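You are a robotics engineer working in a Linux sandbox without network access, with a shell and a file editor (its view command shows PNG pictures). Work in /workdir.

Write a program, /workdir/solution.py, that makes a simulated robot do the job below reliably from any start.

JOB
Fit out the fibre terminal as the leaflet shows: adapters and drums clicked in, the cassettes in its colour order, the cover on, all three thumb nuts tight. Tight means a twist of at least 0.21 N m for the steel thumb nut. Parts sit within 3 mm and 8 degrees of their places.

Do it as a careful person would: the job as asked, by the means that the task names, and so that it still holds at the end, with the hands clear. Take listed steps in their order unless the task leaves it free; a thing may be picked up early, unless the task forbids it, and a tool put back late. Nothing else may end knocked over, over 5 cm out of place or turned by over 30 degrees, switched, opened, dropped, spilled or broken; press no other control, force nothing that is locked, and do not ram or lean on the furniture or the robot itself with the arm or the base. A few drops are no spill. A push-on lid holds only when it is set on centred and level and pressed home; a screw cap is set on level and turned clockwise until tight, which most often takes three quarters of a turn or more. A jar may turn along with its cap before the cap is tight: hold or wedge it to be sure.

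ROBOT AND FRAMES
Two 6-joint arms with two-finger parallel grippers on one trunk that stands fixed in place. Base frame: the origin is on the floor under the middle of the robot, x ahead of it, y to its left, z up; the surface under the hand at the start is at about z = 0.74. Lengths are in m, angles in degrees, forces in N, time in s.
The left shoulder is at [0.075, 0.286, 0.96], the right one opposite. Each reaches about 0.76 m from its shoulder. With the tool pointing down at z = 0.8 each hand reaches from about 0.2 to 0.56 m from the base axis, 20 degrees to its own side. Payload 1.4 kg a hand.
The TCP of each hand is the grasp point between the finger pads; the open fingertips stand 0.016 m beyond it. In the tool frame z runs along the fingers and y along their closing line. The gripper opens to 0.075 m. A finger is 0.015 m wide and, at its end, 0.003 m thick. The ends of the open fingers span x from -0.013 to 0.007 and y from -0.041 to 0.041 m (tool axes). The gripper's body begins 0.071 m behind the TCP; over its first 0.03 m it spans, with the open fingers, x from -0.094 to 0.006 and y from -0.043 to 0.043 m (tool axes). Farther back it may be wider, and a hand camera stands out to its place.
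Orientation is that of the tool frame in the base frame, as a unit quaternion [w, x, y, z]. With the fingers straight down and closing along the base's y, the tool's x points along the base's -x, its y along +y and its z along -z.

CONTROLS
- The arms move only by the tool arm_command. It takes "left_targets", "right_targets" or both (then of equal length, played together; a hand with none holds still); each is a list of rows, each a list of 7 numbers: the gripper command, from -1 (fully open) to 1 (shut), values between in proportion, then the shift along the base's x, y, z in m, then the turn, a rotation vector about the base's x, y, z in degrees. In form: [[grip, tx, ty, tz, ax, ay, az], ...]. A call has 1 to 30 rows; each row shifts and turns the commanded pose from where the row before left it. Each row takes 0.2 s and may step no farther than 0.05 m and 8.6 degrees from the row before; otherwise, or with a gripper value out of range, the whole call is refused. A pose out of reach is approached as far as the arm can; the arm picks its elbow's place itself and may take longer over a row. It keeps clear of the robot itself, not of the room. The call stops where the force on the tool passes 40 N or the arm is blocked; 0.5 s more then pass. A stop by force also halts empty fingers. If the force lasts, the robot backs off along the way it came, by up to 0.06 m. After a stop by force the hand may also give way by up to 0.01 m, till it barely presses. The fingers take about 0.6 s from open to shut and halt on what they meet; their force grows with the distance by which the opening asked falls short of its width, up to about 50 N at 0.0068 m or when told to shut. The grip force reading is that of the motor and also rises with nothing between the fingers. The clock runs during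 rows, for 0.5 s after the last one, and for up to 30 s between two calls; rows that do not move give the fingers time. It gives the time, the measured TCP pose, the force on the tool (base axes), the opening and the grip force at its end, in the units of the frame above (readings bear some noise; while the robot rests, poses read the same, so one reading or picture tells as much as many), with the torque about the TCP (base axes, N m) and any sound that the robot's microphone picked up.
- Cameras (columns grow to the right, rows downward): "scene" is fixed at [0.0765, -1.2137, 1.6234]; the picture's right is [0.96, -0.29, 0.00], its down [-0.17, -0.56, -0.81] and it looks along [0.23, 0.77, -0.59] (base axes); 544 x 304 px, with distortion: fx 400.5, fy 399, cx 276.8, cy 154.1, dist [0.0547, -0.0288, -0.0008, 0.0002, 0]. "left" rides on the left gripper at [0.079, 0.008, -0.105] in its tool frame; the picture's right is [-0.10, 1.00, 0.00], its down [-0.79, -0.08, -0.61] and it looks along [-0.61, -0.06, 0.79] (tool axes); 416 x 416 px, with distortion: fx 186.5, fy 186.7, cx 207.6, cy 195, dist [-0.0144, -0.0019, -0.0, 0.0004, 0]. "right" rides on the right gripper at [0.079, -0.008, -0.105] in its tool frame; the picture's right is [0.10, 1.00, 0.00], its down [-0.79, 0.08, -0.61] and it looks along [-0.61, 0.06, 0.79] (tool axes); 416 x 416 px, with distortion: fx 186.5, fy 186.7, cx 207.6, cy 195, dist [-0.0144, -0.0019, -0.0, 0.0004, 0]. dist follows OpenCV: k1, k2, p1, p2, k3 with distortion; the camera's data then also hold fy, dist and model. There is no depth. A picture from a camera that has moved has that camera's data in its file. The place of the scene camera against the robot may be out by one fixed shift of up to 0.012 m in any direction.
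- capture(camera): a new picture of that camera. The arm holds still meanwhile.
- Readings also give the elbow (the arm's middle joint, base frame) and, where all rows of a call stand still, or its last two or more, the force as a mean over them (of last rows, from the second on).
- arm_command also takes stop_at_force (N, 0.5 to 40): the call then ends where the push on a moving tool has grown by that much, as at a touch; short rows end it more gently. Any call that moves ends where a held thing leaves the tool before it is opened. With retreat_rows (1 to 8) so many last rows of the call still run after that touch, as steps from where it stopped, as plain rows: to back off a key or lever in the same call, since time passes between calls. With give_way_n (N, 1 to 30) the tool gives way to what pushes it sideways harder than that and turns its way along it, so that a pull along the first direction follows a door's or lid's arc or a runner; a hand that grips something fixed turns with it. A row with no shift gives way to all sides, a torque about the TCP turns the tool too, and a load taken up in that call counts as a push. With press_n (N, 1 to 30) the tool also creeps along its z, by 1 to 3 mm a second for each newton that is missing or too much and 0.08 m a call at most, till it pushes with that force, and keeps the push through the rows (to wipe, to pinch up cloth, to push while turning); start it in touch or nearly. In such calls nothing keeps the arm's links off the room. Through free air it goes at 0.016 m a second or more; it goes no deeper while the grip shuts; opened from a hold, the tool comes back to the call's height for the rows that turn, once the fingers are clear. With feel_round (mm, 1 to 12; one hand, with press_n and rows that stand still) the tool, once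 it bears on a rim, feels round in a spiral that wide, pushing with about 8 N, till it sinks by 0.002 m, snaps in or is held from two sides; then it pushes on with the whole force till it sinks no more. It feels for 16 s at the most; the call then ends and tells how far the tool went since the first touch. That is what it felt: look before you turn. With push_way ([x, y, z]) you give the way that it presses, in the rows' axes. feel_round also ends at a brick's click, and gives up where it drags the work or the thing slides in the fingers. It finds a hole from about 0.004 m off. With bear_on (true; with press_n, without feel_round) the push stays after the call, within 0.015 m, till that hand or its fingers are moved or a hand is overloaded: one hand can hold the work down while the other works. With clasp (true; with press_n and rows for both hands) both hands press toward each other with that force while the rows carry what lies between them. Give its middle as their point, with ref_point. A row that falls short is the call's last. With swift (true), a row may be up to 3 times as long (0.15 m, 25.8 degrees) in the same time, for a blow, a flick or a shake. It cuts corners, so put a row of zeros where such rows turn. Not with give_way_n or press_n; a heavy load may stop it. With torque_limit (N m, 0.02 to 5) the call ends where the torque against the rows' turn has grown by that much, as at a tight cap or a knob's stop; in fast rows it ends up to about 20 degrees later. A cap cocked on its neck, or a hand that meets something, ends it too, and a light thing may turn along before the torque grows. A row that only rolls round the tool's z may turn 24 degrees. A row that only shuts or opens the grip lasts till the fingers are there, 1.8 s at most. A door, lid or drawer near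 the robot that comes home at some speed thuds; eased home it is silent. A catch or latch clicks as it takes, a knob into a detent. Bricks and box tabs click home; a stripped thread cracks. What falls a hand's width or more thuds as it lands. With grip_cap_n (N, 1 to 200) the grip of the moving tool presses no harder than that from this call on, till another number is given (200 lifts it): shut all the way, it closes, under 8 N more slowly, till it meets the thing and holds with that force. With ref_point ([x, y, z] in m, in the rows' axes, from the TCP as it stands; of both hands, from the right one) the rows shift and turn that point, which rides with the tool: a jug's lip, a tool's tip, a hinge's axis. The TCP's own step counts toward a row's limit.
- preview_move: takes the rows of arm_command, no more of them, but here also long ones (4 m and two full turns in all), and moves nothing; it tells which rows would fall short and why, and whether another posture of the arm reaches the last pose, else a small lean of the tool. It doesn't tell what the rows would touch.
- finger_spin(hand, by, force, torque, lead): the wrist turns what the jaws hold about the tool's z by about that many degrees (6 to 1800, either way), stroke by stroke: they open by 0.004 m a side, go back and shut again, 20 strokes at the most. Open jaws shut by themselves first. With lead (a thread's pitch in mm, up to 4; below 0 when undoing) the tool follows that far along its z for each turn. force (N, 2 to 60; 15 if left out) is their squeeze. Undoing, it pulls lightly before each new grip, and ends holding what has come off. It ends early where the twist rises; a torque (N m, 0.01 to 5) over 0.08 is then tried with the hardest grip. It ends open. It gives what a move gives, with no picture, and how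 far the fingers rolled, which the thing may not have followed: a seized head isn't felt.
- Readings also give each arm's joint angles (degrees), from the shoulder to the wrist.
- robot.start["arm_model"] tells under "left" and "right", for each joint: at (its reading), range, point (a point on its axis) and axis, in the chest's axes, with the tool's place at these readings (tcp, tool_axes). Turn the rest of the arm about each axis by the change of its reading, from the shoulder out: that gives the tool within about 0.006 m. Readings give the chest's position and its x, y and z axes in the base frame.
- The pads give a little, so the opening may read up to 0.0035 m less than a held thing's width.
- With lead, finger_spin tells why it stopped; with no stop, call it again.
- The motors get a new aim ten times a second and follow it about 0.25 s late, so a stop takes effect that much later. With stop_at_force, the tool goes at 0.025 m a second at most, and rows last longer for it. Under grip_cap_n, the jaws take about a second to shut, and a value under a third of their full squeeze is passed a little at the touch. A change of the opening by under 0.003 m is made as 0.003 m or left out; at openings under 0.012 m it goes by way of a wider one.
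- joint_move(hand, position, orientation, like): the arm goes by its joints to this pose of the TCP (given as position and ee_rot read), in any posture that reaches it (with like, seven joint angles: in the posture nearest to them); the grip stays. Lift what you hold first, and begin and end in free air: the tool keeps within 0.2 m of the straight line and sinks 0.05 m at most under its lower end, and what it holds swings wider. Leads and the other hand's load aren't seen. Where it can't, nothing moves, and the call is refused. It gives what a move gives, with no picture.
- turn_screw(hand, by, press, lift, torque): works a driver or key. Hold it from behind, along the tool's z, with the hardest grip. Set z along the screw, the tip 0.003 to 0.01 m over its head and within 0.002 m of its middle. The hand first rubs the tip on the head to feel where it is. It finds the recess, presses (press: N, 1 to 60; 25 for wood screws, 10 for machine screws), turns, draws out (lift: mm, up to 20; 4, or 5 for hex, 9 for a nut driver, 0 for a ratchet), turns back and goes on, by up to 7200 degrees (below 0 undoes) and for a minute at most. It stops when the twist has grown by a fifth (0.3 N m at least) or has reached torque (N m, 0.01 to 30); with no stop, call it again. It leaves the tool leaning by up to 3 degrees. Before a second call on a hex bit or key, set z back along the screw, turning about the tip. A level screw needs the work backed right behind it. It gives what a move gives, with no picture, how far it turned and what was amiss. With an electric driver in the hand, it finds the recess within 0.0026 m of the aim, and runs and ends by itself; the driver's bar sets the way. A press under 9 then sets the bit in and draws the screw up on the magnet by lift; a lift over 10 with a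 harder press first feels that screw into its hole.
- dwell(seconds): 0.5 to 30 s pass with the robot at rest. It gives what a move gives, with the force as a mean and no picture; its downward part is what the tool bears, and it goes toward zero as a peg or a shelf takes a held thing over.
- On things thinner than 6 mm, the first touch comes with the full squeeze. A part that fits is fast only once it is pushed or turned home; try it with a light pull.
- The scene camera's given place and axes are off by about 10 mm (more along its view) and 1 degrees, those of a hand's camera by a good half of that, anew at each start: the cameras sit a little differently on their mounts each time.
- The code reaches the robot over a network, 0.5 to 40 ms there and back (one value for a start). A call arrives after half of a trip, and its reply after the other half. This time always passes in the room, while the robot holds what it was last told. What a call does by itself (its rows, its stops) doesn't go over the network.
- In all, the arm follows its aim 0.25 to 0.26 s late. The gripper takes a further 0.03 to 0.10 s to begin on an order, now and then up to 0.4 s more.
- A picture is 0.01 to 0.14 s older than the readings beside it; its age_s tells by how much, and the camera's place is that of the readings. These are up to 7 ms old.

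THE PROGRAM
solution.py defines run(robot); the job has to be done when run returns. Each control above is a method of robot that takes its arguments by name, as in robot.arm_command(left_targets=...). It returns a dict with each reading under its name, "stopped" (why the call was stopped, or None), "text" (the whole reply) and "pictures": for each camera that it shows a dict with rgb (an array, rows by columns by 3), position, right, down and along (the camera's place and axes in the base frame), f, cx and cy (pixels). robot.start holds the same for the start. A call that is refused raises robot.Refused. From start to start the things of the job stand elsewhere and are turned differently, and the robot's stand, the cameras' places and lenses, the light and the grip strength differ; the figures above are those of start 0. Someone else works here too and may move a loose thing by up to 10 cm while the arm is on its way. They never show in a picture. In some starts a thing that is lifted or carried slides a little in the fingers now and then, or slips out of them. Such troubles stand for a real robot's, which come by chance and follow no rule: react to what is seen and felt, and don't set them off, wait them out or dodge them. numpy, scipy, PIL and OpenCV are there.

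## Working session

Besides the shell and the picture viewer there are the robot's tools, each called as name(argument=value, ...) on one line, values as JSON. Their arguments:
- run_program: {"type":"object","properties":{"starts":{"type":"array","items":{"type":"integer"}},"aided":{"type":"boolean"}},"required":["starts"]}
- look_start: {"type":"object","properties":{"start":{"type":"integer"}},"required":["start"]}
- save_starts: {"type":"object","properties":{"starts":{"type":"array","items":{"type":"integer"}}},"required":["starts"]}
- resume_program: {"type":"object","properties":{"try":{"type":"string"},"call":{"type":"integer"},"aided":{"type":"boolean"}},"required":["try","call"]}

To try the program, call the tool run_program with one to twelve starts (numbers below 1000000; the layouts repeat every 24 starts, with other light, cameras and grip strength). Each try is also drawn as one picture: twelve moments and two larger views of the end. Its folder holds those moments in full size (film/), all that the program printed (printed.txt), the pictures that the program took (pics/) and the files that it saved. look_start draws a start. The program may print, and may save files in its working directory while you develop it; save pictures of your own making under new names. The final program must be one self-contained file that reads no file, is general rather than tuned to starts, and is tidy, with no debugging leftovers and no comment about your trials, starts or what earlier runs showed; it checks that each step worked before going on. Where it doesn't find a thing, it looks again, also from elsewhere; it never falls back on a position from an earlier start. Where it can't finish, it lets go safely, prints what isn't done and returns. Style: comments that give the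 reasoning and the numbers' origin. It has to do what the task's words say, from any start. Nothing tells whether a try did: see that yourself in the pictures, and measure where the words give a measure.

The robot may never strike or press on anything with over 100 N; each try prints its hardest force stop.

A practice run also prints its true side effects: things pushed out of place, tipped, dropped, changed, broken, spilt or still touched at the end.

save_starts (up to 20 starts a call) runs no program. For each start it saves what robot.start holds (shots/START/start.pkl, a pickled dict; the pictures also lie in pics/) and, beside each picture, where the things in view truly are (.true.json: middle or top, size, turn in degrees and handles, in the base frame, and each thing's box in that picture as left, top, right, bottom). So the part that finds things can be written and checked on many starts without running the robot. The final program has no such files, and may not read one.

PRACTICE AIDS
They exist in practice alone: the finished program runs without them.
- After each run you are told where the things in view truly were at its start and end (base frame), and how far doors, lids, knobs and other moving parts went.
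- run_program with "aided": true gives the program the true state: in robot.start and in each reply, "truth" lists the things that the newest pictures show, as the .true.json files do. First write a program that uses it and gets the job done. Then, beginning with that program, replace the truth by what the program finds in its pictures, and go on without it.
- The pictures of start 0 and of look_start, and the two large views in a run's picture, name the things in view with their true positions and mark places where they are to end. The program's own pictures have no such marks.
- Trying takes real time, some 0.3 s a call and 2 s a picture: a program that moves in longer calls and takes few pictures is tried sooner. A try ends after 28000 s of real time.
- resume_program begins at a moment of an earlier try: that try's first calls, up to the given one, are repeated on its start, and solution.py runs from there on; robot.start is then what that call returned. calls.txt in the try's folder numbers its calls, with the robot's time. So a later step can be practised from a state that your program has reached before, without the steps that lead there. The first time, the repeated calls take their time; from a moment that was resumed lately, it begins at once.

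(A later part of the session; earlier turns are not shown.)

```bash
cd /workdir; sed -n 1,215p src/d_vision.py
```

```text
# ---------------------------------------------------------------- pictures

# Spreads (mm, radians) of what is known about a pose before a picture is fitted.
UNKNOWN = np.array([50, 50, 50, 0.3, 0.3, 0.3])
STANDING = np.array([50, 50, 1.0, 0.004, 0.004, 1.0])
LEANING = np.array([50, 50, 1.0, 0.15, 0.15, 1.0])
TABLE_COLOUR = np.array([160.0, 183, 190])  # in white light
# What will do to know a part again from close by, where the hand shades it and steel mirrors the hand.
AKIN = dict(orange="warm", brown="warm", yellow="warm", steel="grey")


class Shot:
    """One picture of a hand camera, with the state of its arm and the known things that hide the table."""

    def __init__(self, picture, arm, clutter=()):
        self.clutter = clutter
        self.rgb = np.ascontiguousarray(picture["rgb"])
        self.size = np.array(self.rgb.shape[1::-1])
        self.focal = np.array([picture["f"], picture["fy"]])
        self.centre = np.array([picture["cx"], picture["cy"]])
        self.lens = np.array(picture["dist"], float)
        self.arm, self.q, self.opening = arm, arm.q.copy(), arm.opening
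        self.refresh()

    def refresh(self):
        """Work out the camera's place anew, from what is now known about the arm."""
        self.tool = self.arm.true_pose(self.q)
        self.pose = self.tool @ self.arm.mount
        self._fingers = self._grain = self._image = self._colours = None

    @property
    def image(self):
        if self._image is None:
            # A channel that has run over may be as bright as the others.
            image = (self.rgb * self.arm.balance).astype(np.float32)
            self._image = cv2.GaussianBlur(np.where(self.rgb > 250, image.max(2, keepdims=True), image), (0, 0), 0.6)
        return self._image

    def ground(self):
        """Logarithms of the colours on the near part of the table, where no known thing hides it."""
        points = patch(np.arange(300, 760, 8), span(560, 8), 0)
        points = points[np.linalg.norm(points - self.pose[:3, 3], axis=1) < 2 * self.pose[2, 3]]
        u, v = self.pixels(points[self.shows(points, self.clutter)]).astype(int).T
        return np.log(self.image[v, u] + 10)

    def white_balance(self):
        """Gains that undo the camera's colour cast. The table is the bluest of the large surfaces."""
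        light = self.ground()
        light = light[light[:, 1] > np.median(light[:, 1]) - 0.4]
        order = np.argsort(light[:, 2] - light[:, 0])
        table = np.median(light[order[int(0.65 * len(order)):int(0.9 * len(order))]], 0)
        gains = (TABLE_COLOUR - 10) / (np.exp(table) - 10)
        return gains / gains.prod() ** (1 / 3)

    @property
    def fingers(self):
        """Mask of the pixels that the hand itself takes up."""
        if self._fingers is None:
            mask = np.zeros(self.rgb.shape[:2], np.uint8)
            for piece in hand_pieces(self.opening):
                corners = np.clip(self.pixels(apply(self.tool, piece)), -2000, 2000)
                cv2.fillConvexPoly(mask, cv2.convexHull((corners * 8).astype(np.int32)), 1, shift=3)
            self._fingers = cv2.dilate(mask, np.ones((3, 3))) > 0
        return self._fingers

    @property
    def grain(self):
        """Edge normals as complex numbers of twice their angle, of size near 1 at a clear edge."""
        if self._grain is None:
            gx, gy = (cv2.Sobel(self.image, -1, *d, scale=1 / 8) for d in ((1, 0), (0, 1)))
            xx, yy, xy = (cv2.GaussianBlur(g.mean(2), (0, 0), 0.5) for g in (gx * gx, gy * gy, gx * gy))
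            faint = 4.0  # grey levels a pixel; the grain of a bare surface stays below it
            self._grain = (xx - yy + 2j * xy) / (xx + yy + faint ** 2) * ~self.fingers
        return self._grain

    @property
    def colours(self):
        """Masks of the colours, judged against the blue of the table to undo cast and exposure.

        The limits part the clusters that the parts' pixels form, from full glare to shade.
        """
        if self._colours is None:
            light, ground = np.log(self.image + 10), self.ground()
            r, g, b = ground.T
            table = ground[(b - r > 0.06) & (b - r < 0.35) & (abs(2 * g - r - b - 0.09) < 0.1) & (g > 4.4)]
            if len(table) > 150:
                self.arm.table_colour = np.median(table[table[:, 1] >= np.percentile(table[:, 1], 40)], 0)
            r, g, b = np.moveaxis(light - self.arm.table_colour, -1, 0)
            cool, lime, bright = b - r, g - (r + b) / 2, (r + g + b) / 3
            warm = cool < -0.32
            green = ~warm & (lime > 0.09 + 0.3 * np.maximum(cool, 0))
            blue = ~green & (cool > 0.03) & ((lime < 0.12 * cool - 0.045) | (cool > 0.5))
            R, G, B = np.moveaxis(np.exp(light - self.arm.table_colour) * TABLE_COLOUR, -1, 0)
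            yellow = warm & (G - B > 0.62 * (R - B)) & (bright > 0.1 + 0.6 * cool)
            red, dull = (cool < -0.38) & ~yellow, bright < 0.45 * cool - 0.03
            plain = ~green & ~blue & (cool > -0.38)
            self._colours = dict(
                green=green, blue=blue, yellow=yellow, orange=red & ~dull, brown=red & dull,
                black=plain & (bright < np.where(cool < -0.06, -0.28, -0.6)),
                pale=plain & ~yellow & (cool < -0.09) & (bright > -0.28),
                table=plain & (cool > -0.08) & (bright > -0.45))
            self._colours.update(steel=self._colours["pale"], warm=warm, plain=plain, grey=plain & (cool < -0.07),
                                 light=plain & (cool < -0.07) & (bright > -0.6))
        return self._colours

    def pixels(self, points):
        local = (points - self.pose[:3, 3]) @ self.pose[:3, :3]
        depth = np.maximum(local[..., 2], 1.0)
        x, y = local[..., 0] / depth, local[..., 1] / depth
        r = np.minimum(x * x + y * y, 4)
        k1, k2, p1, p2 = self.lens[:4]
        gain = 1 + k1 * r + k2 * r * r
        u = x * gain + 2 * p1 * x * y + p2 * (r + 2 * x * x)
        v = y * gain + 2 * p2 * x * y + p1 * (r + 2 * y * y)
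        return np.stack([u, v], -1) * self.focal + self.centre

    def plan_view(self, xs, ys, z):
        """The picture laid on a level grid, and where the grid is in free view."""
        points = np.stack(np.broadcast_arrays(xs[:, None], ys, z), -1)
        return self.sample(self.pixels(points)), self.shows(points)

    def sample(self, uv, image=None):
        return cv2.remap(self.image if image is None else image, uv.astype(np.float32), None,
                         cv2.INTER_CUBIC, borderMode=cv2.BORDER_REPLICATE)

    def shows(self, points, others=()):
        """Which points are in the picture and hidden neither by the hand nor by other things."""
        uv = self.pixels(points)
        seen = (uv > 2).all(-1) & (uv < self.size - 3).all(-1)
        u, v = np.rint(uv[seen]).astype(int).T
        seen[seen] = ~self.fingers[v, u]
        for shape, pose in others:
            back = inverse(pose)
            seen[seen] = ~shape.hides(apply(back, self.pose[:3, 3]), apply(back, points[seen]), 0.3)
        return seen

    def visible(self, shape, pose, others=()):
        edges = shape.edges(apply(inverse(pose), self.pose[:3, 3]))
        seen = self.shows(apply(pose, edges[0]), others)
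        return [part[seen] for part in edges]

    def normals(self, pose, points, ways):
        """Pixels of edge points, the edges' normals there, and pixels per mm along them."""
        uv = self.pixels(apply(pose, points))
        along = self.pixels(apply(pose, points + ways)) - uv
        scale = np.linalg.norm(along, axis=-1) + 1e-9
        return uv, along[..., ::-1] * [-1, 1] / scale[..., None], scale

    def measure(self, pose, points, ways, runs, radius):
        """For each edge point: how far the picture's edge lies off it (pixels), the weight
        of that finding, and how the point moves across its edge with a step of the pose."""
        uv, normal, scale = self.normals(pose, points, ways)
        offsets = span(radius + 0.5, 0.5)
        profile = self.sample(uv[:, None] + normal[:, None] * offsets[:, None])
        slope, offsets = profile[:, 2:] - profile[:, :-2], offsets[1:-1]
        # Averaging with the neighbours on the same edge brings out faint edges.
        joined = (runs[1:] == runs[:-1]).astype(np.float32)
        total = slope.copy()
        total[1:] += slope[:-1] * joined[:, None, None]
        total[:-1] += slope[1:] * joined[:, None, None]
        g = np.sqrt((total ** 2).mean(2)) / (1 + np.r_[0, joined] + np.r_[joined, 0])[:, None]
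        peak = (g[:, 1:-1] >= g[:, :-2]) & (g[:, 1:-1] > np.maximum(g[:, 2:], 2))
        appeal = peak * np.sqrt(g[:, 1:-1]) * np.exp(-0.5 * (offsets[1:-1] / (0.6 * radius)) ** 2)
        best, row, found = appeal.argmax(1) + 1, np.arange(len(g)), peak.any(1)
        a, b, c = g[row, best - 1], g[row, best], g[row, best + 1]
        off = found * (offsets[best] + 0.25 * (a - c) / np.minimum(a - 2 * b + c, -1e-6))
        weight = found * np.minimum(b / 20, 1) * np.minimum(scale, 1)
        relative = inverse(self.pose) @ pose
        local = apply(relative, points)
        pull = normal * self.focal / local[:, 2:]
        pull = np.c_[pull, -(pull * local[:, :2]).sum(1) / local[:, 2]] @ relative[:3, :3]
        return off, weight, np.c_[pull, np.cross(points, pull)]

    def fit(self, shape, pose, spread, radii=(3, 2, 2, 1.5), others=()):
        """The pose near the given one that lays the shape's edges on the picture's, and the
        share of its edge points that then lie within 0.8 pixel of one.

        The spread is six numbers in the shape's axes, or six steps that are each as likely.
        """
        anchor, spread = pose, np.diag(spread) if np.ndim(spread) == 1 else np.array(spread)
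        prior = np.linalg.inv(spread.T @ spread)
        for i, radius in enumerate(radii):
            if i % 3 == 0:
                edges = self.visible(shape, pose, others)
            if len(edges[0]) < 12:
                return pose, 0.0
            off, weight, J = self.measure(pose, *edges, radius)
            step, back = np.zeros(6), prior @ step_to(pose, anchor)
            for width in (0.6, 0.25, 0.2, 0.2):
                w = weight / (1 + ((off - J @ step) / (radius * width)) ** 2) ** 1.5
                step = np.linalg.solve(J.T @ (J * w[:, None]) + prior, J.T @ (w * off) + back)
            pose = nudged(pose, step)
        return pose, float(np.mean((abs(off - J @ step) < 0.8) & (weight > 0)))

    def scan(self, shape, poses, others=(), most=160):
        """How well the shape's edges agree with the picture at each of many similar poses."""
        points, ways, _ = self.visible(shape, poses[len(poses) // 2], others)
        if len(points) < 12:
            return np.zeros(len(poses))
        thinned = slice(None, None, len(points) // most + 1)
        uv, normal, _ = self.normals(poses, points[thinned], ways[thinned])
        u, v = np.moveaxis(np.clip(np.rint(uv), 0, self.size - 1).astype(int), -1, 0)
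        return (self.grain[v, u] * (normal[..., 0] - 1j * normal[..., 1]) ** 2).real.mean(-1)

    def search(self, shape, poses, spread, others=(), tries=3, radii=(3, 2, 2, 1.5)):
        """Fit from the most promising of many poses; the best result and its share of edges."""
        scores = self.scan(shape, poses, others)
        corners = self.pixels(apply(poses, [shape.low, shape.high])).reshape(len(poses), -1)
        results = []
        for _ in range(tries):
            i = scores.argmax()
            results.append(self.fit(shape, poses[i], spread, radii, others))
            scores[abs(corners - corners[i]).max(1) < 3] = -1
```

```bash
cd /workdir; cat src/e_arm.py
```

```text
# -------------------------------------------------------------------- arms

STIFFNESS = np.array([80, 80, 80, 10, 10, 10]) * 1e3  # N mm a radian, from pressing on the table
LEAST_BEND = 22 * DEG  # with a straighter elbow the arm follows its rows late and badly
MOST_BEND = 143 * DEG  # beyond it the wrist meets the arm's own base
WIDEST = 75.0
SHUT = 0.0
# The robot stops short of its own beam, a box with this far corner. Spheres (x, y, z in
# tool axes, radius) give the poses that preview_move refuses for that, to within 10 mm.
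BEAM = np.array([145, 412, 103])
SPHERES = np.array([(91, 0, -121, 33), (-45, 0, -150, 68), (-11, 25, -31, 57), (-11, -25, -31, 57),
                    (-79, 50, -53, 34), (-79, -50, -53, 34)])


class Arm:
    """One arm. Its true joint angles are the readings plus offsets that calibration finds."""

    def __init__(self, robot, name):
        self.robot, self.name, self.shoulder = robot, name, SHOULDERS[name]
        self.side = np.sign(self.shoulder[1])
        self.offsets = np.zeros(6)
        self.read(robot.start)
        picture = robot.start["pictures"][name]
        axes = Rotation.from_matrix(np.transpose([picture[k] for k in ("right", "down", "along")]))
        self.lean = np.zeros(3)
        self.bracket = inverse(self.tool) @ frame(np.multiply(picture["position"], 1e3) - TABLE, axes.as_matrix())
        self.eye = self.bracket[:3, 3]  # where the robot takes the camera to be
        self.aim, self.goal, self.asked = self.q, self.tool, WIDEST
        self.trim = np.zeros(3)  # shift of the aim that makes up for friction and sag
        self.weight = 0.0  # of what is held, in N
        self.thing = self.hold = self.grip = None  # what is held, how, and its pose in the tool's axes
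        self.seen = None  # that pose as pictures show it, with their errors
        self.heard = ""
        self.balance = np.ones(3)  # gains of the camera's colours
        self.table_colour = np.log(TABLE_COLOUR)  # as this camera last saw it
        self.in_step = True  # whether the robot's commanded pose is known to be self.aim

    def read(self, reply):
        """Take in the readings. The position has the finest steps, so it is trusted most."""
        w, x, y, z = reply[self.name + "_ee_rot"]
        angles = np.delete(reply[self.name + "_joint angles"], 2) - [0, 0, 0, 0, 90, 0]
        angles = angles * DEG * [-self.side, 1, 1, 1, -self.side, -self.side]
        position = np.multiply(reply[self.name + "_position"], 1e3) - TABLE
        pose, J = forward(self.shoulder, angles)
        turn = rot_vector(Rotation.from_quat([x, y, z, w]).as_matrix() @ pose[:3, :3].T)
        scale = np.r_[[1 / 0.1] * 3, [1 / 0.0006] * 3]  # rounding of the readings: mm, radians
        A, b = J * scale[:, None], np.r_[position - pose[:3, 3], turn] * scale
        self.q = angles + np.linalg.solve(A.T @ A + np.eye(6) / 0.0006 ** 2, A.T @ b)
        self.opening = reply[self.name + "_grip_width"] * 1e3
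        self.force = np.array(reply[self.name + "_contact_force"], float)
        self.moment = np.array(reply[self.name + "_moment"], float)  #dbg

    def true_pose(self, q):
        return forward(self.shoulder, q + self.offsets)[0]

    @property
    def mount(self):
        """The camera's pose in the tool's axes; a lean about the fingertips keeps them where they are seen."""
        return nudged(TIP, np.r_[0, 0, 0, self.lean]) @ inverse(TIP) @ self.bracket

    @property
    def tool(self):
        return self.true_pose(self.q)

    @property
    def load(self):
        """The pose of what is held."""
        return self.tool @ self.grip

    @property
    def wrench(self):
        """Force (N) and torque (N mm) of the tool, from how far the joints trail their aim."""
        J = forward(self.shoulder, self.q + self.offsets)[1]
        return np.linalg.solve(J.T, STIFFNESS * (self.aim - self.q))

    def leeway(self, poses):
        """How far (mm) these poses lie inside the arm's working range.

        The range ends where the elbow is nearly straight or sharply bent, at the beam, in
        front of the other arm, and 3 degrees before each stop; there a degree counts as 3 mm.
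        """
        q, short = backward(self.shoulder, poses)
        read = q - self.offsets
        stops = np.minimum(read - RANGES[:, 0], RANGES[:, 1] - read).min(-1) - 3 * DEG
        stops = np.minimum(stops, MOST_BEND - read[..., 2])
        slack = (UPPER_ARM + FOREARM) * (1 - np.cos((LEAST_BEND + self.offsets[2]) / 2))
        centres = apply(poses, SPHERES[:, :3])
        centres[..., 1] = abs(centres[..., 1])
        beam = (np.linalg.norm(np.maximum(centres - BEAM, 0), axis=-1) - SPHERES[:, 3]).min(-1) - 10
        return np.min([3 * stops / DEG, -short - slack, beam, poses[..., 1, 3] * self.side + 240], 0)

    def aim_for(self, pose, push=(0, 0, 0), twist=0.0):
        """The reading to ask for so that the tool comes to the pose and pushes with
        that force and that twist (N mm) about the vertical."""
        q = backward(self.shoulder, moved(pose, self.trim), LEAST_BEND + self.offsets[2] - 3 * DEG)[0]
        wrench = np.r_[np.add(push, self.weight * UP), 0, 0, twist]
        aim = q - self.offsets + forward(self.shoulder, q)[1].T @ wrench / STIFFNESS
        return np.clip(aim, RANGES[:, 0] + DEG, RANGES[:, 1] - DEG)

    def take_in(self, reply):
        self.read(reply)
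        self.heard += " ".join(line for line in reply["text"].splitlines() if line.startswith("heard"))
        if reply["stopped"]:
            self.fall_out(reply["stopped"])

    def fall_out(self, why):
        self.aim, self.goal, self.trim, self.in_step = self.q, self.tool, np.zeros(3), False
        raise Stopped(f"the {self.name} arm: {why}")

    def check_arrival(self, within):
        """Rows that the robot cuts short are not reported, so the pose is checked."""
        if np.linalg.norm((self.goal - self.tool)[:3, 3]) > within:
            self.fall_out("it did not get to its place")

    def play(self, aims, opening=None, stride=45, **options):
        """Go through the aims by the joints, in rows of at most stride mm, 8 degrees, and 11 at a joint."""
        self.asked = self.asked if opening is None else min(opening, WIDEST)
        rows, last = [], forward(self.shoulder, self.aim)[0]
        for aim in aims:
            for count in itertools.count(int(abs(aim - self.aim).max() / (11 * DEG)) + 1):
                poses = [last] + [forward(self.shoulder, q)[0] for q in np.linspace(self.aim, aim, count + 1)[1:]]
                steps = np.array([np.r_[b[:3, 3] - a[:3, 3], rot_vector(b[:3, :3] @ a[:3, :3].T) / DEG]
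                                  for a, b in zip(poses, poses[1:])])
                if (np.linalg.norm(steps.reshape(-1, 2, 3), axis=2) <= [stride, 8.2]).all():
                    break
            rows += [[1 - 2 * self.asked / WIDEST, *(s[:3] / 1e3), *s[3:]] for s in steps]
            self.aim, last = aim, poses[-1]
        for i in range(0, len(rows), 30):
            targets = {self.name + "_targets": np.array(rows[i:i + 30]).tolist()}
            self.take_in(self.robot.arm_command(**targets, **options))

    def line(self, goal, down=0.0, **options):
        """Move in a straight line, ending with a downward push of so many N."""
        step = step_to(self.goal, goal)
        count = int(max(np.linalg.norm(step[:3]) / 25, np.linalg.norm(step[3:]) / (7 * DEG))) + 1
        shares = np.arange(1, count + 1) / count
        aims = [self.aim_for(between(self.goal, goal, s), -down * UP * (s == 1)) for s in shares]
        self.goal = goal
        self.play(aims, **options)

    def touch(self, goal, down=3.0):
        """Come down onto something at 25 mm a second; four times that may strike with 40 N.

        The push is added only then, as in free air it would bend the wrist aside.
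        """
        self.line(goal, stride=5)
        if down:
            self.line(goal, down, stride=5)

    def cross(self, goal, height, fence, opening=None):
        """Go straight up, across by the joints, and straight down to the goal. On the way
        across, the hand and its load stay above the height and short of x = fence."""
        bulk = hand_points(WIDEST, self.mount)
        if self.thing:
            bulk = np.vstack([bulk, apply(self.grip, self.thing.kind.corners)])

        def column(pose):
            rise = max(height - apply(pose, bulk)[:, 2].min(), 0)
            return [raised(pose, z) for z in np.linspace(0, rise, int(np.ceil(rise / 35)) + 1)]

        up, down = column(self.goal), column(goal)[::-1]
        if not self.in_step:
            self.play([self.aim_for(pose) for pose in up])
            self.fall_in()
            up = up[-1:]
        a, b = (backward(self.shoulder, pose, LEAST_BEND)[0] for pose in (up[-1], down[0]))
        count = int(max(apart(up[-1], down[0]) / 80, abs(b - a).max() / (25 * DEG))) + 1
        across = [column(forward(self.shoulder, q)[0])[-1] for q in np.linspace(a, b, count + 1)[1:-1]]
        across = [moved(pose, [min(fence - apply(pose, bulk)[:, 0].max(), 0), 0, 0]) for pose in across]
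        self.goal, self.trim = goal, np.zeros(3)
        self.play([self.aim_for(pose) for pose in up[1:] + across + down + [goal]], opening)
        self.check_arrival(30)

    def fall_in(self):
        """A stop leaves the commanded pose unknown; a joint move to the present aim sets it anew."""
        pose = forward(self.shoulder, self.aim)[0]
        x, y, z, w = Rotation.from_matrix(pose[:3, :3]).as_quat()
        position = ((pose[:3, 3] + TABLE) / 1e3).tolist()
        with contextlib.suppress(self.robot.Refused):  # then it is tried again on the next way
            self.take_in(self.robot.joint_move(hand=self.name, position=position, orientation=[w, x, y, z]))
            self.in_step = True

    def settle(self, goal, within=(1.0, 1.0, 2.0), tries=4, **options):
        """Move to a pose in free air and correct the aim till the readings agree with it."""
        for _ in range(tries):
            self.line(goal, **options)
            miss = goal[:3, 3] - self.tool[:3, 3]
            if (abs(miss) < within).all():
                break
            self.trim = self.trim + 0.7 * np.clip(miss, -8, 8)
        self.check_arrival(14)

    def jaws(self, opening, **options):
        self.play([self.aim], opening, **options)

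    def look(self, clutter):
        """A picture may be 0.14 s older than the readings, so it is only taken with the arm at rest."""
        for _ in range(6):
            before = self.tool
            self.read(self.robot.dwell(seconds=0.5))
            if np.linalg.norm((self.tool - before)[:3, 3]) < 1:
                break
            DEV('still moving', (self.tool - before)[:3, 3])  #dbg
        shot = Shot(self.robot.capture(camera=self.name)["pictures"][self.name], self, clutter)
        DEV.shot(shot)  #dbg
        return shot

    def find_fingers(self, shots):
        """Set the camera's place on its mount by the outlines of the open fingers.

        It may be 20 mm off, mostly along the view. The fingers are darker than
        nearly anything behind them, so only clear edges count.
        """
        def outline(opening):
            corners = [(FINGER_OUTLINE + [0, opening / 2, 0]) * [1, side, 1] for side in (-1, 1)]
            return Shape(lines=[pair for c in corners for pair in zip(c, c[1:])], spacing=1)

        views = [(shot, outline(shot.opening)) for shot in shots]
        shifts = np.transpose(mesh(span(9, 1), span(9, 1), span(22, 2))) @ self.mount[:3, :3].T
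        scores = 0
        for shot, shape in views[:4]:
            shot.refresh()
            shot.fingers[:] = False
            scores = scores + shot.scan(shape, shot.tool @ frame(shifts), most=60)
        shift = shifts[scores.argmax()]
        for radius in (3, 2, 1.5, 1.5):
            found = []
            for shot, shape in views:
                off, weight, J = shot.measure(shot.tool @ frame(shift), *shape.edges(self.mount[:3, 3]), radius)
                found.append(np.c_[J[:, :3], off, weight ** 2 / (1 + (off / (0.3 * radius)) ** 2)])
            J, off, weight = np.split(np.vstack(found), [3, 4], axis=1)
            shift = shift + np.linalg.solve(J.T @ (J * weight) + 0.01 * np.eye(3), J.T @ (weight * off)).ravel()
        self.bracket = moved(self.bracket, -shift)
        for shot in shots:
            shot.refresh()
```

```bash
cd /workdir/dev; cat lg; cat sq; cat sc.py; cat rv.py; ./sq 024_start310; grep -n "drum" ../runs/024_start310/log.txt | head -60
```

```text
#!/bin/bash
# lg RUN t0 t1 [grep pattern]
sed -E 's/ +/ /g; s/\[ /[/g; s/ \]/]/g; s/-0\.([] ])/0\1/g; s/\.([] ])/\1/g' /workdir/runs/$1/log.txt | awk -F'[][ s]' -v a=$2 -v b=$3 '$2>=a && $2<=b' | grep -v " stock " | grep -E "${4:-.}" | cut -c1-${W:-150}
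#!/bin/bash
# sq RUN [n]: troubles, each sort at most n times, with counts
for d in "$@"; do echo "== $d"; grep -E "TROUBLE|HEARD|CRASH|Error|cannot" /workdir/runs/$d/log.txt | sed -E 's/ +/ /g' | awk -v n=${N:-2} '{k=$0; sub(/^\[[^]]*\] /,"",k); gsub(/[-0-9.]+/,"",k); c[k]++; if(c[k]<=n) print substr($0,1,120)} END{for(k in c) if(c[k]>n) print "   x" c[k], substr(k,1,70)}'; tail -1 /workdir/runs/$d/log.txt; done
"job with the scene that was logged with a picture"
from rv import *; import mock,io
KK={**KINDS,'leaflet':LEAFLET,'trunk':TRUNK}
def load(run,i,cls=None):
    M=meta(run)[0]; sc=M[i]['scene']; j=(cls or mock.Mock)(mock.Rb); j.acts=[]; j.worst=(0,'',0); j.housing.pose=sc['H']; j.table=sc['table']
    j.fixtures=[Thing(KK[n],T) for n,T in sc['fixtures']]
    j.strip=next((t for t in j.fixtures if t.kind is STRIP),None); j.leaflet=next((t for t in j.fixtures if t.kind is LEAFLET),None); seats={s.name:s for s in sum(j.steps,[])}
    for n,T,seat,held in sc['things']:
        t=Thing(KK[n],T); t.held=held; j.things.append(t)
        if seat: j.assign(seats[seat],t); seats[seat].fast=True
    for a in j.arms:
        m=next((m for m in M[i::-1] if m['arm']==a.name),None); a.offsets=m['offsets']; a.lean=np.zeros(3); a.bracket=m['mount']; a.balance=m.get('balance',np.ones(3)); a.table_colour=m['table']; a.q=m['q']
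    return j
def jshot(j,run,i):
    s=shot(run,i); s.clutter=[(t.kind.hull if t.kind is COVER else t.kind.shape,t.pose) for t in j.obstacles()]; return s
"""run viewer: python rv.py 010_start8 18 19 ... [k=3] [crop=420] [raw=1]"""
from lib import *; from u import *; from ba2 import overlay
import sys,glob
KINDS={k.name:k for k in [HOUSING,STRIP,Kind('closed',1,assembly(*sum(leaflet_steps()[:-1],[])))]+KINDS}
class FA:
    def __init__(s,m): s.name=m['arm']; s.shoulder=SHOULDERS[s.name]; s.q=m['q']; s.opening=m['opening']; s.mount=m['mount']; s.offsets=m['offsets']; s.balance=m.get('balance',np.ones(3))
    def true_pose(s,q): return forward(s.shoulder,q+s.offsets)[0]
_c={}
def meta(run):
    if run not in _c: _c[run]=(pickle.load(open(f'/workdir/runs/{run}/meta.pkl','rb')),sorted((f for f in glob.glob(f'/workdir/runs/{run}/pics/*t.png') if not os.path.basename(f).startswith('000_')),key=lambda f:int(os.path.basename(f).split('_')[0])))
    return _c[run]
@functools.cache
def balance(run,name):
    import json; d='/workdir/runs/'+run; j=json.load(open(f'{d}/pics/000_{name}.json')); m=next(m for m in meta(run)[0] if m['arm']==name); s=Shot(dict(j,rgb=cv2.imread(f'{d}/pics/000_{name}.png')[...,::-1]),FA(m))
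    s.pose=frame(np.multiply(j['position'],1e3)-TABLE,np.transpose([j[k] for k in('right','down','along')])); s.tool=s.pose@inverse(s.arm.mount); return s.white_balance()
def shot(run,i):
    M,F=meta(run); m=M[i]; pass
    s=Shot(dict(rgb=cv2.imread(F[i])[...,::-1],f=m['focal'][0],fy=m['focal'][1],cx=m['centre'][0],cy=m['centre'][1],dist=m['lens']),FA(m))
    if 'balance' not in m: s.arm.balance=balance(run,m['arm'])
    s.arm.table_colour=m.get("table",np.log(TABLE_COLOUR)); s.fits=[(n,s.pose@T,sh,tag) for n,T,sh,tag in m['fits']]; s.run,s.i=run,i; return s
def view(s,k=3,crop=420,raw=0,only=None):
    fits=[f for f in s.fits if f[0] in KINDS and (only is None or only in f[0])]; fits.sort(key=lambda f:f[0] in('housing','closed'))
    im=overlay(s,[(KINDS[n].shape,T) for n,T,*_ in fits],k,crop if crop<416*k else None,rad=0 if raw else .7)
    cv2.putText(im,f'{s.i} '+' '.join(f'{f[3]}:{f[2]:.2f}' for f in fits[:3]),(3,14),0,.45,(255,255,0),1,cv2.LINE_AA); return im
if __name__=='__main__':
    o=dict(a.split('=') for a in sys.argv if '=' in a); o={k:int(v) for k,v in o.items()}; n=o.pop('n',4); ims=[]
    for a in sys.argv[1:]:
        if '_' in a: run=a
        elif '=' not in a: ims.append(view(shot(run,int(a)),**o))
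    save('a',grid(ims,n))
== 024_start310
[380s c258 p57] TROUBLE the green adapter cannot be taken as planned
[639s c428 p88] TROUBLE the blue cassette is not where it was
[795s c528 p108] cannot 9.01 -4.49
[795s c528 p108] TROUBLE the orange cassette cannot be fitted as it is held
[1482s c958 p179] TROUBLE the drum has left the fingers
[1498s c971 p182] TROUBLE the drum is out of reach
[1531s c980 p185] TROUBLE the drum is out of reach
[2145s c1225 p264] TROUBLE the drum is not to be seen
   x11 TROUBLE the drum is out of reach
[2263s c1283 p282] cpu 645.51 wall 5497.74
48:[130s c91 p27] stock drum 0.96 0.72 [436 223   0   0   0]
49:[130s c91 p27] stock drum 0.9 0.7 [715 105   0   0   0]
454:[1381s c874 p167] PLAN fit left drum left 16 0.83 1.75
455:[1389s c878 p168] refind drum [-5.8 -3.1  0.   0.   0.   0. ] 0.74
456:[1392s c882 p169] refind drum [-1.6  0.   0.   0.   0.   0. ] 0.65
457:[1399s c888 p169] took drum error -2.59 31.5 [-0.4  0.  -0.5  0.  -0.3  0. ]
458:[1400s c889 p169] lifted drum 34.19
460:[1402s c892 p170] grip drum 31.5 [ 6.3 -0.  -2.2  0.1  0.7  0. ] 0.67 0.66 => [2.4 0.1 0.4 0.  0.1 0. ]
461:[1406s c895 p171] grip drum 31.5 [-1.8 -0.   1.4  0.   1.3 -0. ] 0.68 0.69 => [-0.  -0.   0.   0.   0.1 -0. ]
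463:[1412s c901 p172] grip drum 31.5 [-1.4  0.1  1.1  0.1 -0.5  0.1] 0.64 0.65 => [ 0.   0.   0.   0.  -0.1  0. ]
470:[1429s c912 p173] grip drum 31.5 [-1.3  0.   1.3  0.   1.9  0. ] 0.71 0.7 => [ 0.  -0.   0.2  0.   0.2  0. ]
477:[1446s c923 p174] grip drum 31.5 [-1.   0.1  1.4  0.   4.6  0.1] 0.68 0.69 => [ 0.1 -0.   0.3  0.   0.5  0. ]
481:[1452s c929 p175] grip drum 31.5 [-0.6  0.1  0.5  0.   2.3  0.1] 0.73 0.66 => [0.  0.  0.  0.  0.3 0. ]
488:[1463s c939 p176] INSPECT left drum [-0.  -0.2  1.8  2.5  0.1 -0. ] 0.66
489:[1463s c939 p176] PLAN stage drum left 49 [715 105   0   0   0] -> [389  75  45   0   0] 14.61
491:[1470s c943 p177] refind drum [ 7.  -1.2  0.   0.   0.   0. ] 0.85
492:[1474s c948 p178] refind drum [-4.3  0.8  0.   0.   0.   0. ] 0.79
493:[1480s c955 p178] took drum error 0 30.9 [0.6 0.  1.8 0.  0.1 0. ]
494:[1480s c956 p178] lifted drum 25.12
495:[1482s c958 p179] TROUBLE the drum has left the fingers
513:[1498s c971 p182] lie drum [815  28 -35  16  89] [0.79, 0.75, 0.53]
514:[1498s c971 p182] TROUBLE the drum is out of reach
530:[1531s c980 p185] lie drum [817  31  44  16  88] [0.8, 0.47, 0.58]
531:[1531s c980 p185] TROUBLE the drum is out of reach
549:[1565s c991 p188] lie drum [817  31 -48  16  89] [0.91, 0.56, 0.43]
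550:[1565s c991 p188] TROUBLE the drum is out of reach
566:[1597s c1000 p191] lie drum [819  31 -51  15  87] [0.81, 0.66, 0.67]
567:[1597s c1000 p191] TROUBLE the drum is out of reach
583:[1630s c1009 p194] lie drum [816  32 -61  16  90] [0.86, 0.63, 0.46]
584:[1630s c1009 p194] TROUBLE the drum is out of reach
600:[1662s c1018 p197] lie drum [818  31 -51  16  89] [0.83, 0.46, 0.53]
601:[1662s c1018 p197] TROUBLE the drum is out of reach
617:[1695s c1027 p200] lie drum [819  31 -45  16  88] [0.83, 0.52, 0.67]
618:[1695s c1027 p200] TROUBLE the drum is out of reach
634:[1728s c1036 p203] lie drum [817  31  51  16  89] [0.8, 0.67, 0.49]
635:[1728s c1036 p203] TROUBLE the drum is out of reach
651:[1760s c1045 p206] lie drum [817  30 -57  16  89] [0.8, 0.7, 0.49]
652:[1760s c1045 p206] TROUBLE the drum is out of reach
668:[1792s c1054 p209] lie drum [817  31 115  16  89] [0.83, 0.38, 0.38]
669:[1792s c1054 p209] TROUBLE the drum is out of reach
685:[1821s c1063 p212] lie drum [817  32 -56  16  89] [0.87, 0.43, 0.49]
686:[1821s c1063 p212] TROUBLE the drum is out of reach
712:[1971s c1151 p240] lie drum [833  38   6   2   8] [-0.35, -0.35, -0.35]
741:[2049s c1198 p255] lie drum [ 504 -131   47   41   55] [0.31, 0.46, 0.18]
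757:[2081s c1207 p258] lie drum [ 861 -126   94   20   90] [-0.35, -0.35, -0.35]
774:[2114s c1216 p261] lie drum [ 686 -242  147   23   97] [-0.35, -0.35, -0.35]
775:[2145s c1225 p264] TROUBLE the drum is not to be seen
806:[2213s c1273 p279] lie drum [ 703 -242  -31   19   95] [-0.35, -0.35, -0.35]
824:[2243s c1282 p282] lie drum [ 511 -112  -31   62  106] [0.46, 0.62, 0.58]
```

```bash
cd /workdir/dev; export OMP_NUM_THREADS=1; python rv.py 024_start310 177 178 179 180 k=2 n=4 raw=1 crop=500; ./lg 024_start310 1463 1500; cat devtools.py | head -120; cat x7.py
```

```text
[1463s c939 p176] housing [0.3 0.2 0.1 -0.5 -0.3 0] 0.69
[1463s c939 p176] INSPECT left drum [0 -0.2 1.8 2.5 0.1 0] 0.66
[1463s c939 p176] PLAN stage drum left 49 [715 105 0 0 0] -> [389 75 45 0 0] 14.61
[1469s c941 p176] still moving [-1.8 0.6 -4]
[1470s c943 p177] refind drum [7 -1.2 0 0 0 0] 0.85
[1474s c948 p178] refind drum [-4.3 0.8 0 0 0 0] 0.79
[1480s c955 p178] took drum error 0 30.9 [0.6 0 1.8 0 0.1 0]
[1480s c956 p178] lifted drum 25.12
[1482s c958 p179] TROUBLE the drum has left the fingers
[1486s c962 p179] still moving [-4.4 1.5 -14.1]
[1487s c963 p179] still moving [1.4 -0.7 2.2]
[1498s c971 p182] suspect [827.1 33.3 16] 0.42
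[1498s c971 p182] suspect [851.1 25.3 8] 0.39
[1498s c971 p182] suspect [807.1 49.3 16] 0.32
[1498s c971 p182] suspect [831.1 9.3 8] 0.31
[1498s c971 p182] suspect [855.1 1.3 8] 0.31
[1498s c971 p182] suspect [695.1 -30.7 16] 0.28
[1498s c971 p182] suspect [847.1 49.3 16] 0.27
[1498s c971 p182] suspect [803.1 25.3 16] 0.26
[1498s c971 p182] suspect [827.1 65.3 16] 0.19
[1498s c971 p182] suspect [691.1 -6.7 16] 0.17
[1498s c971 p182] suspect [783.1 45.3 16] 0.15
[1498s c971 p182] suspect [851.1 -22.7 8] 0.15
[1498s c971 p182] suspect [699.1 21.3 8] 0.14
[1498s c971 p182] suspect [827.1 -30.7 16] 0.13
[1498s c971 p182] rate 1.08
[1498s c971 p182] lie drum [815 28 -35 16 89] [0.79, 0.75, 0.53]
[1498s c971 p182] TROUBLE the drum is out of reach
import os, pickle, time, traceback, numpy as np, builtins
np.set_printoptions(precision=1,suppress=True,linewidth=190)
class Dev:
    def __init__(s):
        live='/runs/' in os.getcwd() or os.path.exists('.link')
        s.f=open('log.txt','w') if live else None; s.g=open('calls.log','w') if live else None
        s.meta=[]; s.t0=time.time(); s.truth=None; s.clock=0; s.n=0; s.hook=lambda job: None; s.nut=lambda *a: None; s.saved=0
    def __call__(s,*a):
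        builtins.print(f'[{s.clock:.0f}s c{s.n} p{len(s.meta)-1}]',*[round(float(x),2) if isinstance(x,(float,np.floating)) else x for x in a],file=s.f,flush=True)
    def shot(s,shot):
        shot.index=len(s.meta); s.meta.append(dict(balance=shot.arm.balance,truth=s.truth,scene=s.scene(),arm=shot.arm.name,q=shot.q,opening=shot.opening,focal=shot.focal,centre=shot.centre,lens=shot.lens,mount=shot.arm.mount,offsets=shot.arm.offsets,fits=[],time=s.clock,clutter=None,table=shot.arm.table_colour))
        if s.g and len(s.meta)%25==0: pickle.dump(s.meta,open('meta.pkl','wb'))
    def scene(s):
        j=getattr(s,'J',None); return j and dict(H=j.housing.pose,things=[(t.kind.name,t.pose,t.seat and t.seat.name,t.held) for t in j.things],fixtures=[(t.kind.name,t.pose) for t in j.fixtures],table=j.table)
    def fit(s,shot,name,pose,share,tag=''):
        if hasattr(shot,'index') and s.meta: s.meta[shot.index]['fits'].append((name,np.linalg.inv(shot.pose)@pose,share,tag)); s.meta[shot.index].update(mount=shot.arm.mount,offsets=shot.arm.offsets,table=shot.arm.table_colour)
    def six(s,v): return np.r_[v[:3],np.degrees(v[3:])]
    def xyw(s,T): return np.array([T[0,3],T[1,3],np.degrees(np.arctan2(T[1,0],T[0,0])),T[2,3],np.degrees(np.arccos(min(1,T[2,2])))]).round().astype(int)
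    def stock(s,kind,score,pose,sure): s('stock',kind.name,score,sure,s.xyw(pose))
    def rest(s,kind,rated): pass
    def crash(s): s('CRASH',traceback.format_exc())
    def job(s,job): s.J=job; s.hook(job)
    def height(s,job,shot,seat):
        import lib; S=job.place_of(seat,0); P,sh=shot.search(lib.NUT.shape,lib.raised(S,lib.span(5,1)[:,None]+4),lib.SEATED); s.fit(shot,lib.NUT.name,P,sh,'nut'); s('height',s.six(lib.step_to(S,P))[2],sh)
    def truly(s,job,arm):
        "estimated and true place of the held part's middle in the housing's axes, turned to the hand's heading"
        import lib
        if not s.truth: return
        L=s.truth if isinstance(s.truth,list) else s.truth.get('things',[]); k=arm.thing.kind
        H=next((t for t in L if 'housing' in t['name']),None); key={'blue adapter':'single','green adapter':'twin'}.get(k.name,k.name.split()[0] if 'cass' in k.name else k.name.split()[-1])
        mid=lib.apply(arm.load,[0,0,k.height/2]); C=[t for t in L if key in t['name'] and ('cass' in t['name'])==('cass' in k.name)]
        if not H or not C: return
        t=min(C,key=lambda t:np.linalg.norm(np.multiply(t['centre'],1e3)-lib.TABLE-mid)); c=np.multiply(t['centre'],1e3)-lib.TABLE
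        if np.linalg.norm(c-mid)>40: return
        w=lib.yaw_of(job.housing.pose); w=w+lib.wrapped(np.radians(H['yaw'])-w,np.pi); Ht=lib.flat(H['centre'][0]*1e3,H['centre'][1]*1e3,w)
        e=lib.apply(lib.inverse(job.housing.pose),mid)-lib.apply(lib.inverse(Ht),c); h=lib.yaw_of(lib.inverse(job.housing.pose)@arm.tool)
        s('truly',k.name,e@lib.rot(2,h),'tilt',t['tilt'],'est',np.degrees(np.arccos(min(1,(lib.inverse(job.housing.pose)@arm.load)[2,2]))))
    def watch(s,robot):
        class W:
            start=robot.start; Refused=robot.Refused
            def __getattr__(w,k):
                def f(**kw):
                    r=getattr(robot,k)(**kw); s.clock=r.get('time',s.clock); s.truth=r.get('truth',s.truth); s.last=r; s.n+=1
                    h=next((n for n in('left','right') if n+'_targets' in kw or n in(kw.get('hand'),kw.get('camera'))),'left'); rows=np.array(kw.get(h+'_targets',[[0]*7]))
                    extra=[l[:200] for l in r['text'].splitlines() if not l.startswith(('left','right','chest','time','stops so','truth'))] if k!='capture' else ''
                    if s.g and k!='capture': builtins.print(s.n,f'{s.clock:.1f}',k[:3],h[0],len(rows),f'g{rows[-1,0]:.2f}',rows[:,1:4].sum(0)*1e3,rows[:,4:].sum(0),{a:b for a,b in kw.items() if np.isscalar(b) and a not in('hand','camera')} or '','>',np.array(r[h+'_position'])*1e3-[0,0,740],r[h+'_contact_force'],r[h+'_moment'],round(r[h+'_grip_width']*1e3,1),r[h+'_grasp_force'],extra or '',file=s.g,flush=True)
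                    for l in extra:
                        if l.startswith('heard') and 'snap' not in l: s('HEARD',l)
                    return r
                return f
        s.truth=robot.start.get('truth'); return W()
    def save(s):
        if s.g: pickle.dump(s.meta,open('meta.pkl','wb'))
        s('cpu',time.process_time(),'wall',time.time()-s.t0)
DEV=Dev()
from lib import *; import lib,os
N=int(os.getcwd().split('start')[-1].split('/')[0]) if 'start' in os.getcwd() else 0
CAP=3100
def hook(job):
    adv=job.advance; last=[0,0]; crash=DEV.crash; n=[0]
    def advance(s):
        c=sum(x.fast for st in job.steps for x in st)
        if c>last[0]: last[:]=c,DEV.clock
        if DEV.clock>CAP or DEV.clock>last[1]+750: raise KeyboardInterrupt
        adv(s)
    def crashed():
        crash(); n[0]+=1
        if n[0]>2: raise KeyboardInterrupt
    job.advance=advance; DEV.crash=crashed
def run(robot):
    DEV.hook=hook; lib.print=lambda *a: None
    try: lib.run(robot)
    except KeyboardInterrupt: DEV.save()
    print(round(DEV.clock),[s.name for s in sum(DEV.J.open_steps(),[])])
```

View /workdir/v/a.png

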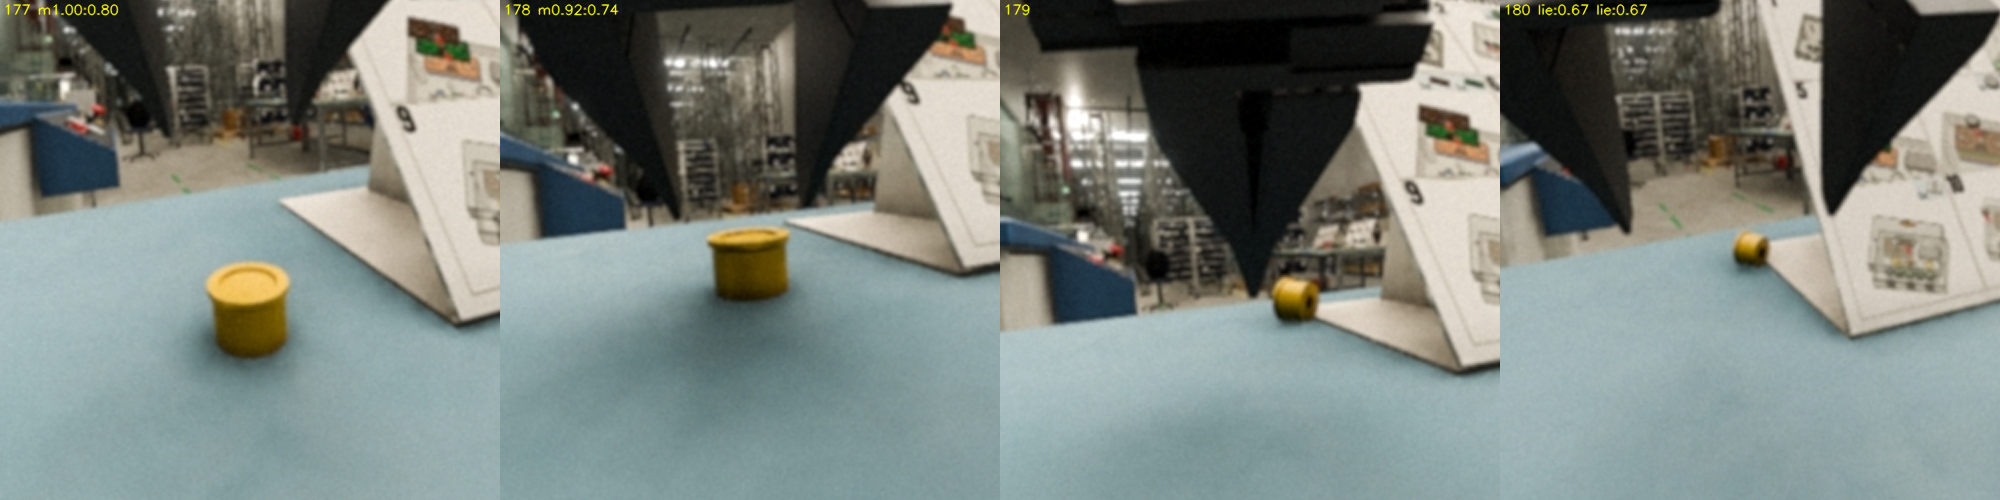

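```bash
cd /workdir/dev; for r in 303 305 310; do echo == $r; grep -E "orange|cannot" ../runs/024_start$r/log.txt | grep -v stock | sed -E 's/ +/ /g; s/\[ /[/g; s/ \]/]/g' | cut -c1-140 | head -24; done
```

```text
== 303
[725s c502 p102] PLAN fit orange cassette left 35 3.48 6.15
[735s c506 p103] refind orange cassette [-5.8 2.3 0. 0. 0. -0.8] 0.83
[743s c510 p104] refind orange cassette [-3.4 -0.1 0. 0. 0. -0.4] 0.8
[748s c515 p104] took orange cassette error -1.53 55.0 [1.8 0. 1. 0. -0.3 0.]
[749s c516 p104] lifted orange cassette 29.03
[750s c518 p105] grip orange cassette 55.0 [6.2 0.2 -1.6 0.2 -0.3 -0.5] 0.77 0.77 => [3.5 0.2 -0.5 0. -0.2 -0.1]
[752s c519 p105] TROUBLE the orange cassette has left the fingers
[759s c524 p106] PLAN fit orange cassette left 35 4.38 7.05
[765s c527 p107] refind orange cassette [-5.2 0.7 0. 0. 0. -0.2] 0.81
[773s c531 p108] refind orange cassette [-3.2 -0.1 0. 0. 0. -0.1] 0.83
[778s c535 p108] took orange cassette error -1.78 55.0 [1.8 0. 0.8 0. -0.3 0.]
[779s c536 p108] lifted orange cassette 29.44
[780s c538 p109] grip orange cassette 55.0 [6.5 0.2 -1.2 0.1 -0.3 -0.3] 0.72 0.73 => [3.8 0.2 -0.2 0. -0.2 -0.1]
[787s c541 p110] grip orange cassette 55.0 [0.1 -0. -0.1 0. 0. 0.] 0.77 0.77 => [0. -0. -0. 0. 0. 0.]
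[787s c541 p110] truly orange cassette [3.6 1. 0.2] tilt 1 est 0.85
[787s c541 p110] cannot 25.63 -4.67
[787s c541 p110] TROUBLE the orange cassette cannot be fitted as it is held
[792s c544 p111] grip orange cassette 55.0 [0.1 0. 0.1 0. -0.3 0.1] 0.8 0.81 => [0. 0. 0.1 0. -0.2 0.]
[798s c551 p112] refind orange cassette [-0.3 0.6 0. 0. 0. -0.4] 0.87
[798s c551 p112] PLAN fit orange cassette left 35 4.35 7.32
[802s c554 p113] refind orange cassette [0.2 0.1 0. 0. 0. 0.] 0.88
[810s c558 p114] refind orange cassette [-1.6 -0.3 0. 0. 0. -0.1] 0.85
[814s c562 p114] took orange cassette error -2.43 55.0 [1.2 0. 0.9 0. -0.4 0.]
[816s c563 p114] lifted orange cassette 28.95
== 305
[590s c425 p84] PLAN rake orange cassette left [673 79 -98 0 0] [-15.9 88.6 0.] 146 0.67
[602s c429 p85] refind orange cassette [1.6 4. 0. 0. 0. 0.6] 0.88
[615s c434 p85] raked orange cassette [-15.9 88.6 0.] [3.8 0. 2.4 0. 0.7 -0.2]
[646s c449 p88] PLAN rake orange cassette left [662 162 -97 0 0] [-89.3 -11.1 0.] 154 -1.61
[652s c453 p89] refind orange cassette [-4.2 0.3 0. 0. 0. 0.3] 0.84
[666s c458 p89] raked orange cassette [-89.3 -11.1 0.] [1.9 -1.4 1.7 -0.4 -0.3 0.3]
[671s c462 p90] PLAN rake orange cassette right [573 156 83 0 0] [-13.1 -89. 0.] 138 0.15
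[682s c466 p91] refind orange cassette [1.6 -2.2 0. 0. 0. -0.2] 0.81
[696s c470 p91] raked orange cassette [-13.1 -89. 0.] [-2.7 1.4 1.4 -0.1 -0.6 0.3]
[708s c475 p92] PLAN rake orange cassette left [564 65 -98 0 0] [-4. 44.8 0.] 170 -0.18
[711s c478 p93] refind orange cassette [-1.5 0.4 0. 0. 0. 0.1] 0.93
[722s c482 p93] raked orange cassette [-4. 44.8 0.] [4. -2. 1.6 0.2 0.7 -0.2]
[763s c511 p99] PLAN fit orange cassette left 35 4.66 6.1
[772s c514 p100] refind orange cassette [-0.7 -2.9 0. 0. 0. 0.] 0.84
[778s c517 p101] refind orange cassette [1.9 -0.4 0. 0. 0. -0.] 0.85
[784s c521 p101] took orange cassette error -2.55 55.1 [1. 0. 0.5 0. 0.2 0.]
[785s c522 p101] lifted orange cassette 25.65
[786s c524 p102] grip orange cassette 55.1 [6.7 0.3 -1.4 0.3 -0.3 -0.5] 0.8 0.8 => [3.9 0.2 -0.3 0. -0.2 -0.2]
[791s c527 p103] grip orange cassette 55.1 [-0.2 0. 0. 0.1 0.2 0.] 0.8 0.8 => [-0. 0. -0. 0. 0.1 0.]
[791s c527 p103] truly orange cassette [2.3 0.1 0.6] tilt 0 est 0.19
[791s c527 p103] cannot 23.74 -4.49
[791s c527 p103] TROUBLE the orange cassette cannot be fitted as it is held
[796s c530 p104] grip orange cassette 55.1 [-0.1 0. -0.1 0.1 0.2 -0.] 0.83 0.83 => [-0. -0. -0.1 0. 0.1 -0.]
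[802s c537 p105] refind orange cassette [-1.4 -1.4 0. 0. 0. -0.7] 0.85
== 310
[380s c258 p57] TROUBLE the green adapter cannot be taken as planned
[738s c496 p102] PLAN rake orange cassette left [591 111 83 0 0] [-84.8 30.2 0.] 170 -2.67
[752s c501 p103] refind orange cassette [-1.6 0.9 0. 0. 0. -0.] 0.75
[764s c505 p103] raked orange cassette [-84.8 30.2 0.] [1.9 -1.3 1.7 0.2 -0. -0.1]
[770s c509 p104] PLAN fit orange cassette left 35 3.39 7.58
[774s c512 p105] refind orange cassette [-3.7 1.4 0. 0. 0. 0.2] 0.74
[782s c516 p106] refind orange cassette [-6. -1. 0. 0. 0. -0.] 0.61
[788s c521 p106] took orange cassette error -2.33 55.3 [1.9 0. 0.4 0. -0.4 0.]
[789s c522 p106] lifted orange cassette 26.23
[790s c524 p107] grip orange cassette 55.3 [11.1 0.1 -2. -0. -0.9 0.9] 0.69 0.68 => [6.2 0.2 -0.5 -0. -0.6 0.3]
[795s c528 p108] grip orange cassette 55.3 [0.5 -0. -0.5 -0.2 1. -0.2] 0.7 0.7 => [-0. 0. -0.2 -0. 0.6 -0.]
[795s c528 p108] truly orange cassette [4.7 0.6 0.6] tilt 1 est 1.47
[795s c528 p108] cannot 9.01 -4.49
[795s c528 p108] TROUBLE the orange cassette cannot be fitted as it is held
[800s c531 p109] grip orange cassette 55.3 [0.4 -0.1 -0.3 -0.1 0.6 -0.3] 0.67 0.67 => [0. -0. -0.1 -0. 0.4 -0.]
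[806s c539 p110] refind orange cassette [-1.9 0.8 0. 0. 0. 0.1] 0.68
[806s c539 p110] PLAN stage orange cassette left 8 [515 128 -90 0 0] -> [489 75 45 0 0] 9.36
[815s c542 p111] refind orange cassette [6.2 -1.8 0. 0. 0. 0.4] 0.79
[823s c547 p112] refind orange cassette [2.3 -0.1 0. 0. 0. -0.] 0.75
[828s c551 p112] took orange cassette error -1.17 55.3 [-1.5 0. 1.1 0. -0.2 0.]
[829s c552 p112] lifted orange cassette 26.51
[830s c554 p113] grip orange cassette 55.3 [3.7 0.1 -2.2 0.2 -0.8 0.2] 0.64 0.64 => [2. 0.1 -0.6 0. -0.6 0.1]
[834s c557 p114] grip orange cassette 55.3 [-0.1 0. -0.1 0.1 0.4 0.] 0.67 0.67 => [-0. 0. -0. 0. 0.2 0.]
[841s c564 p115] refind orange cassette [-0.2 -0.2 0. 0. 0. 0.1] 0.77
```

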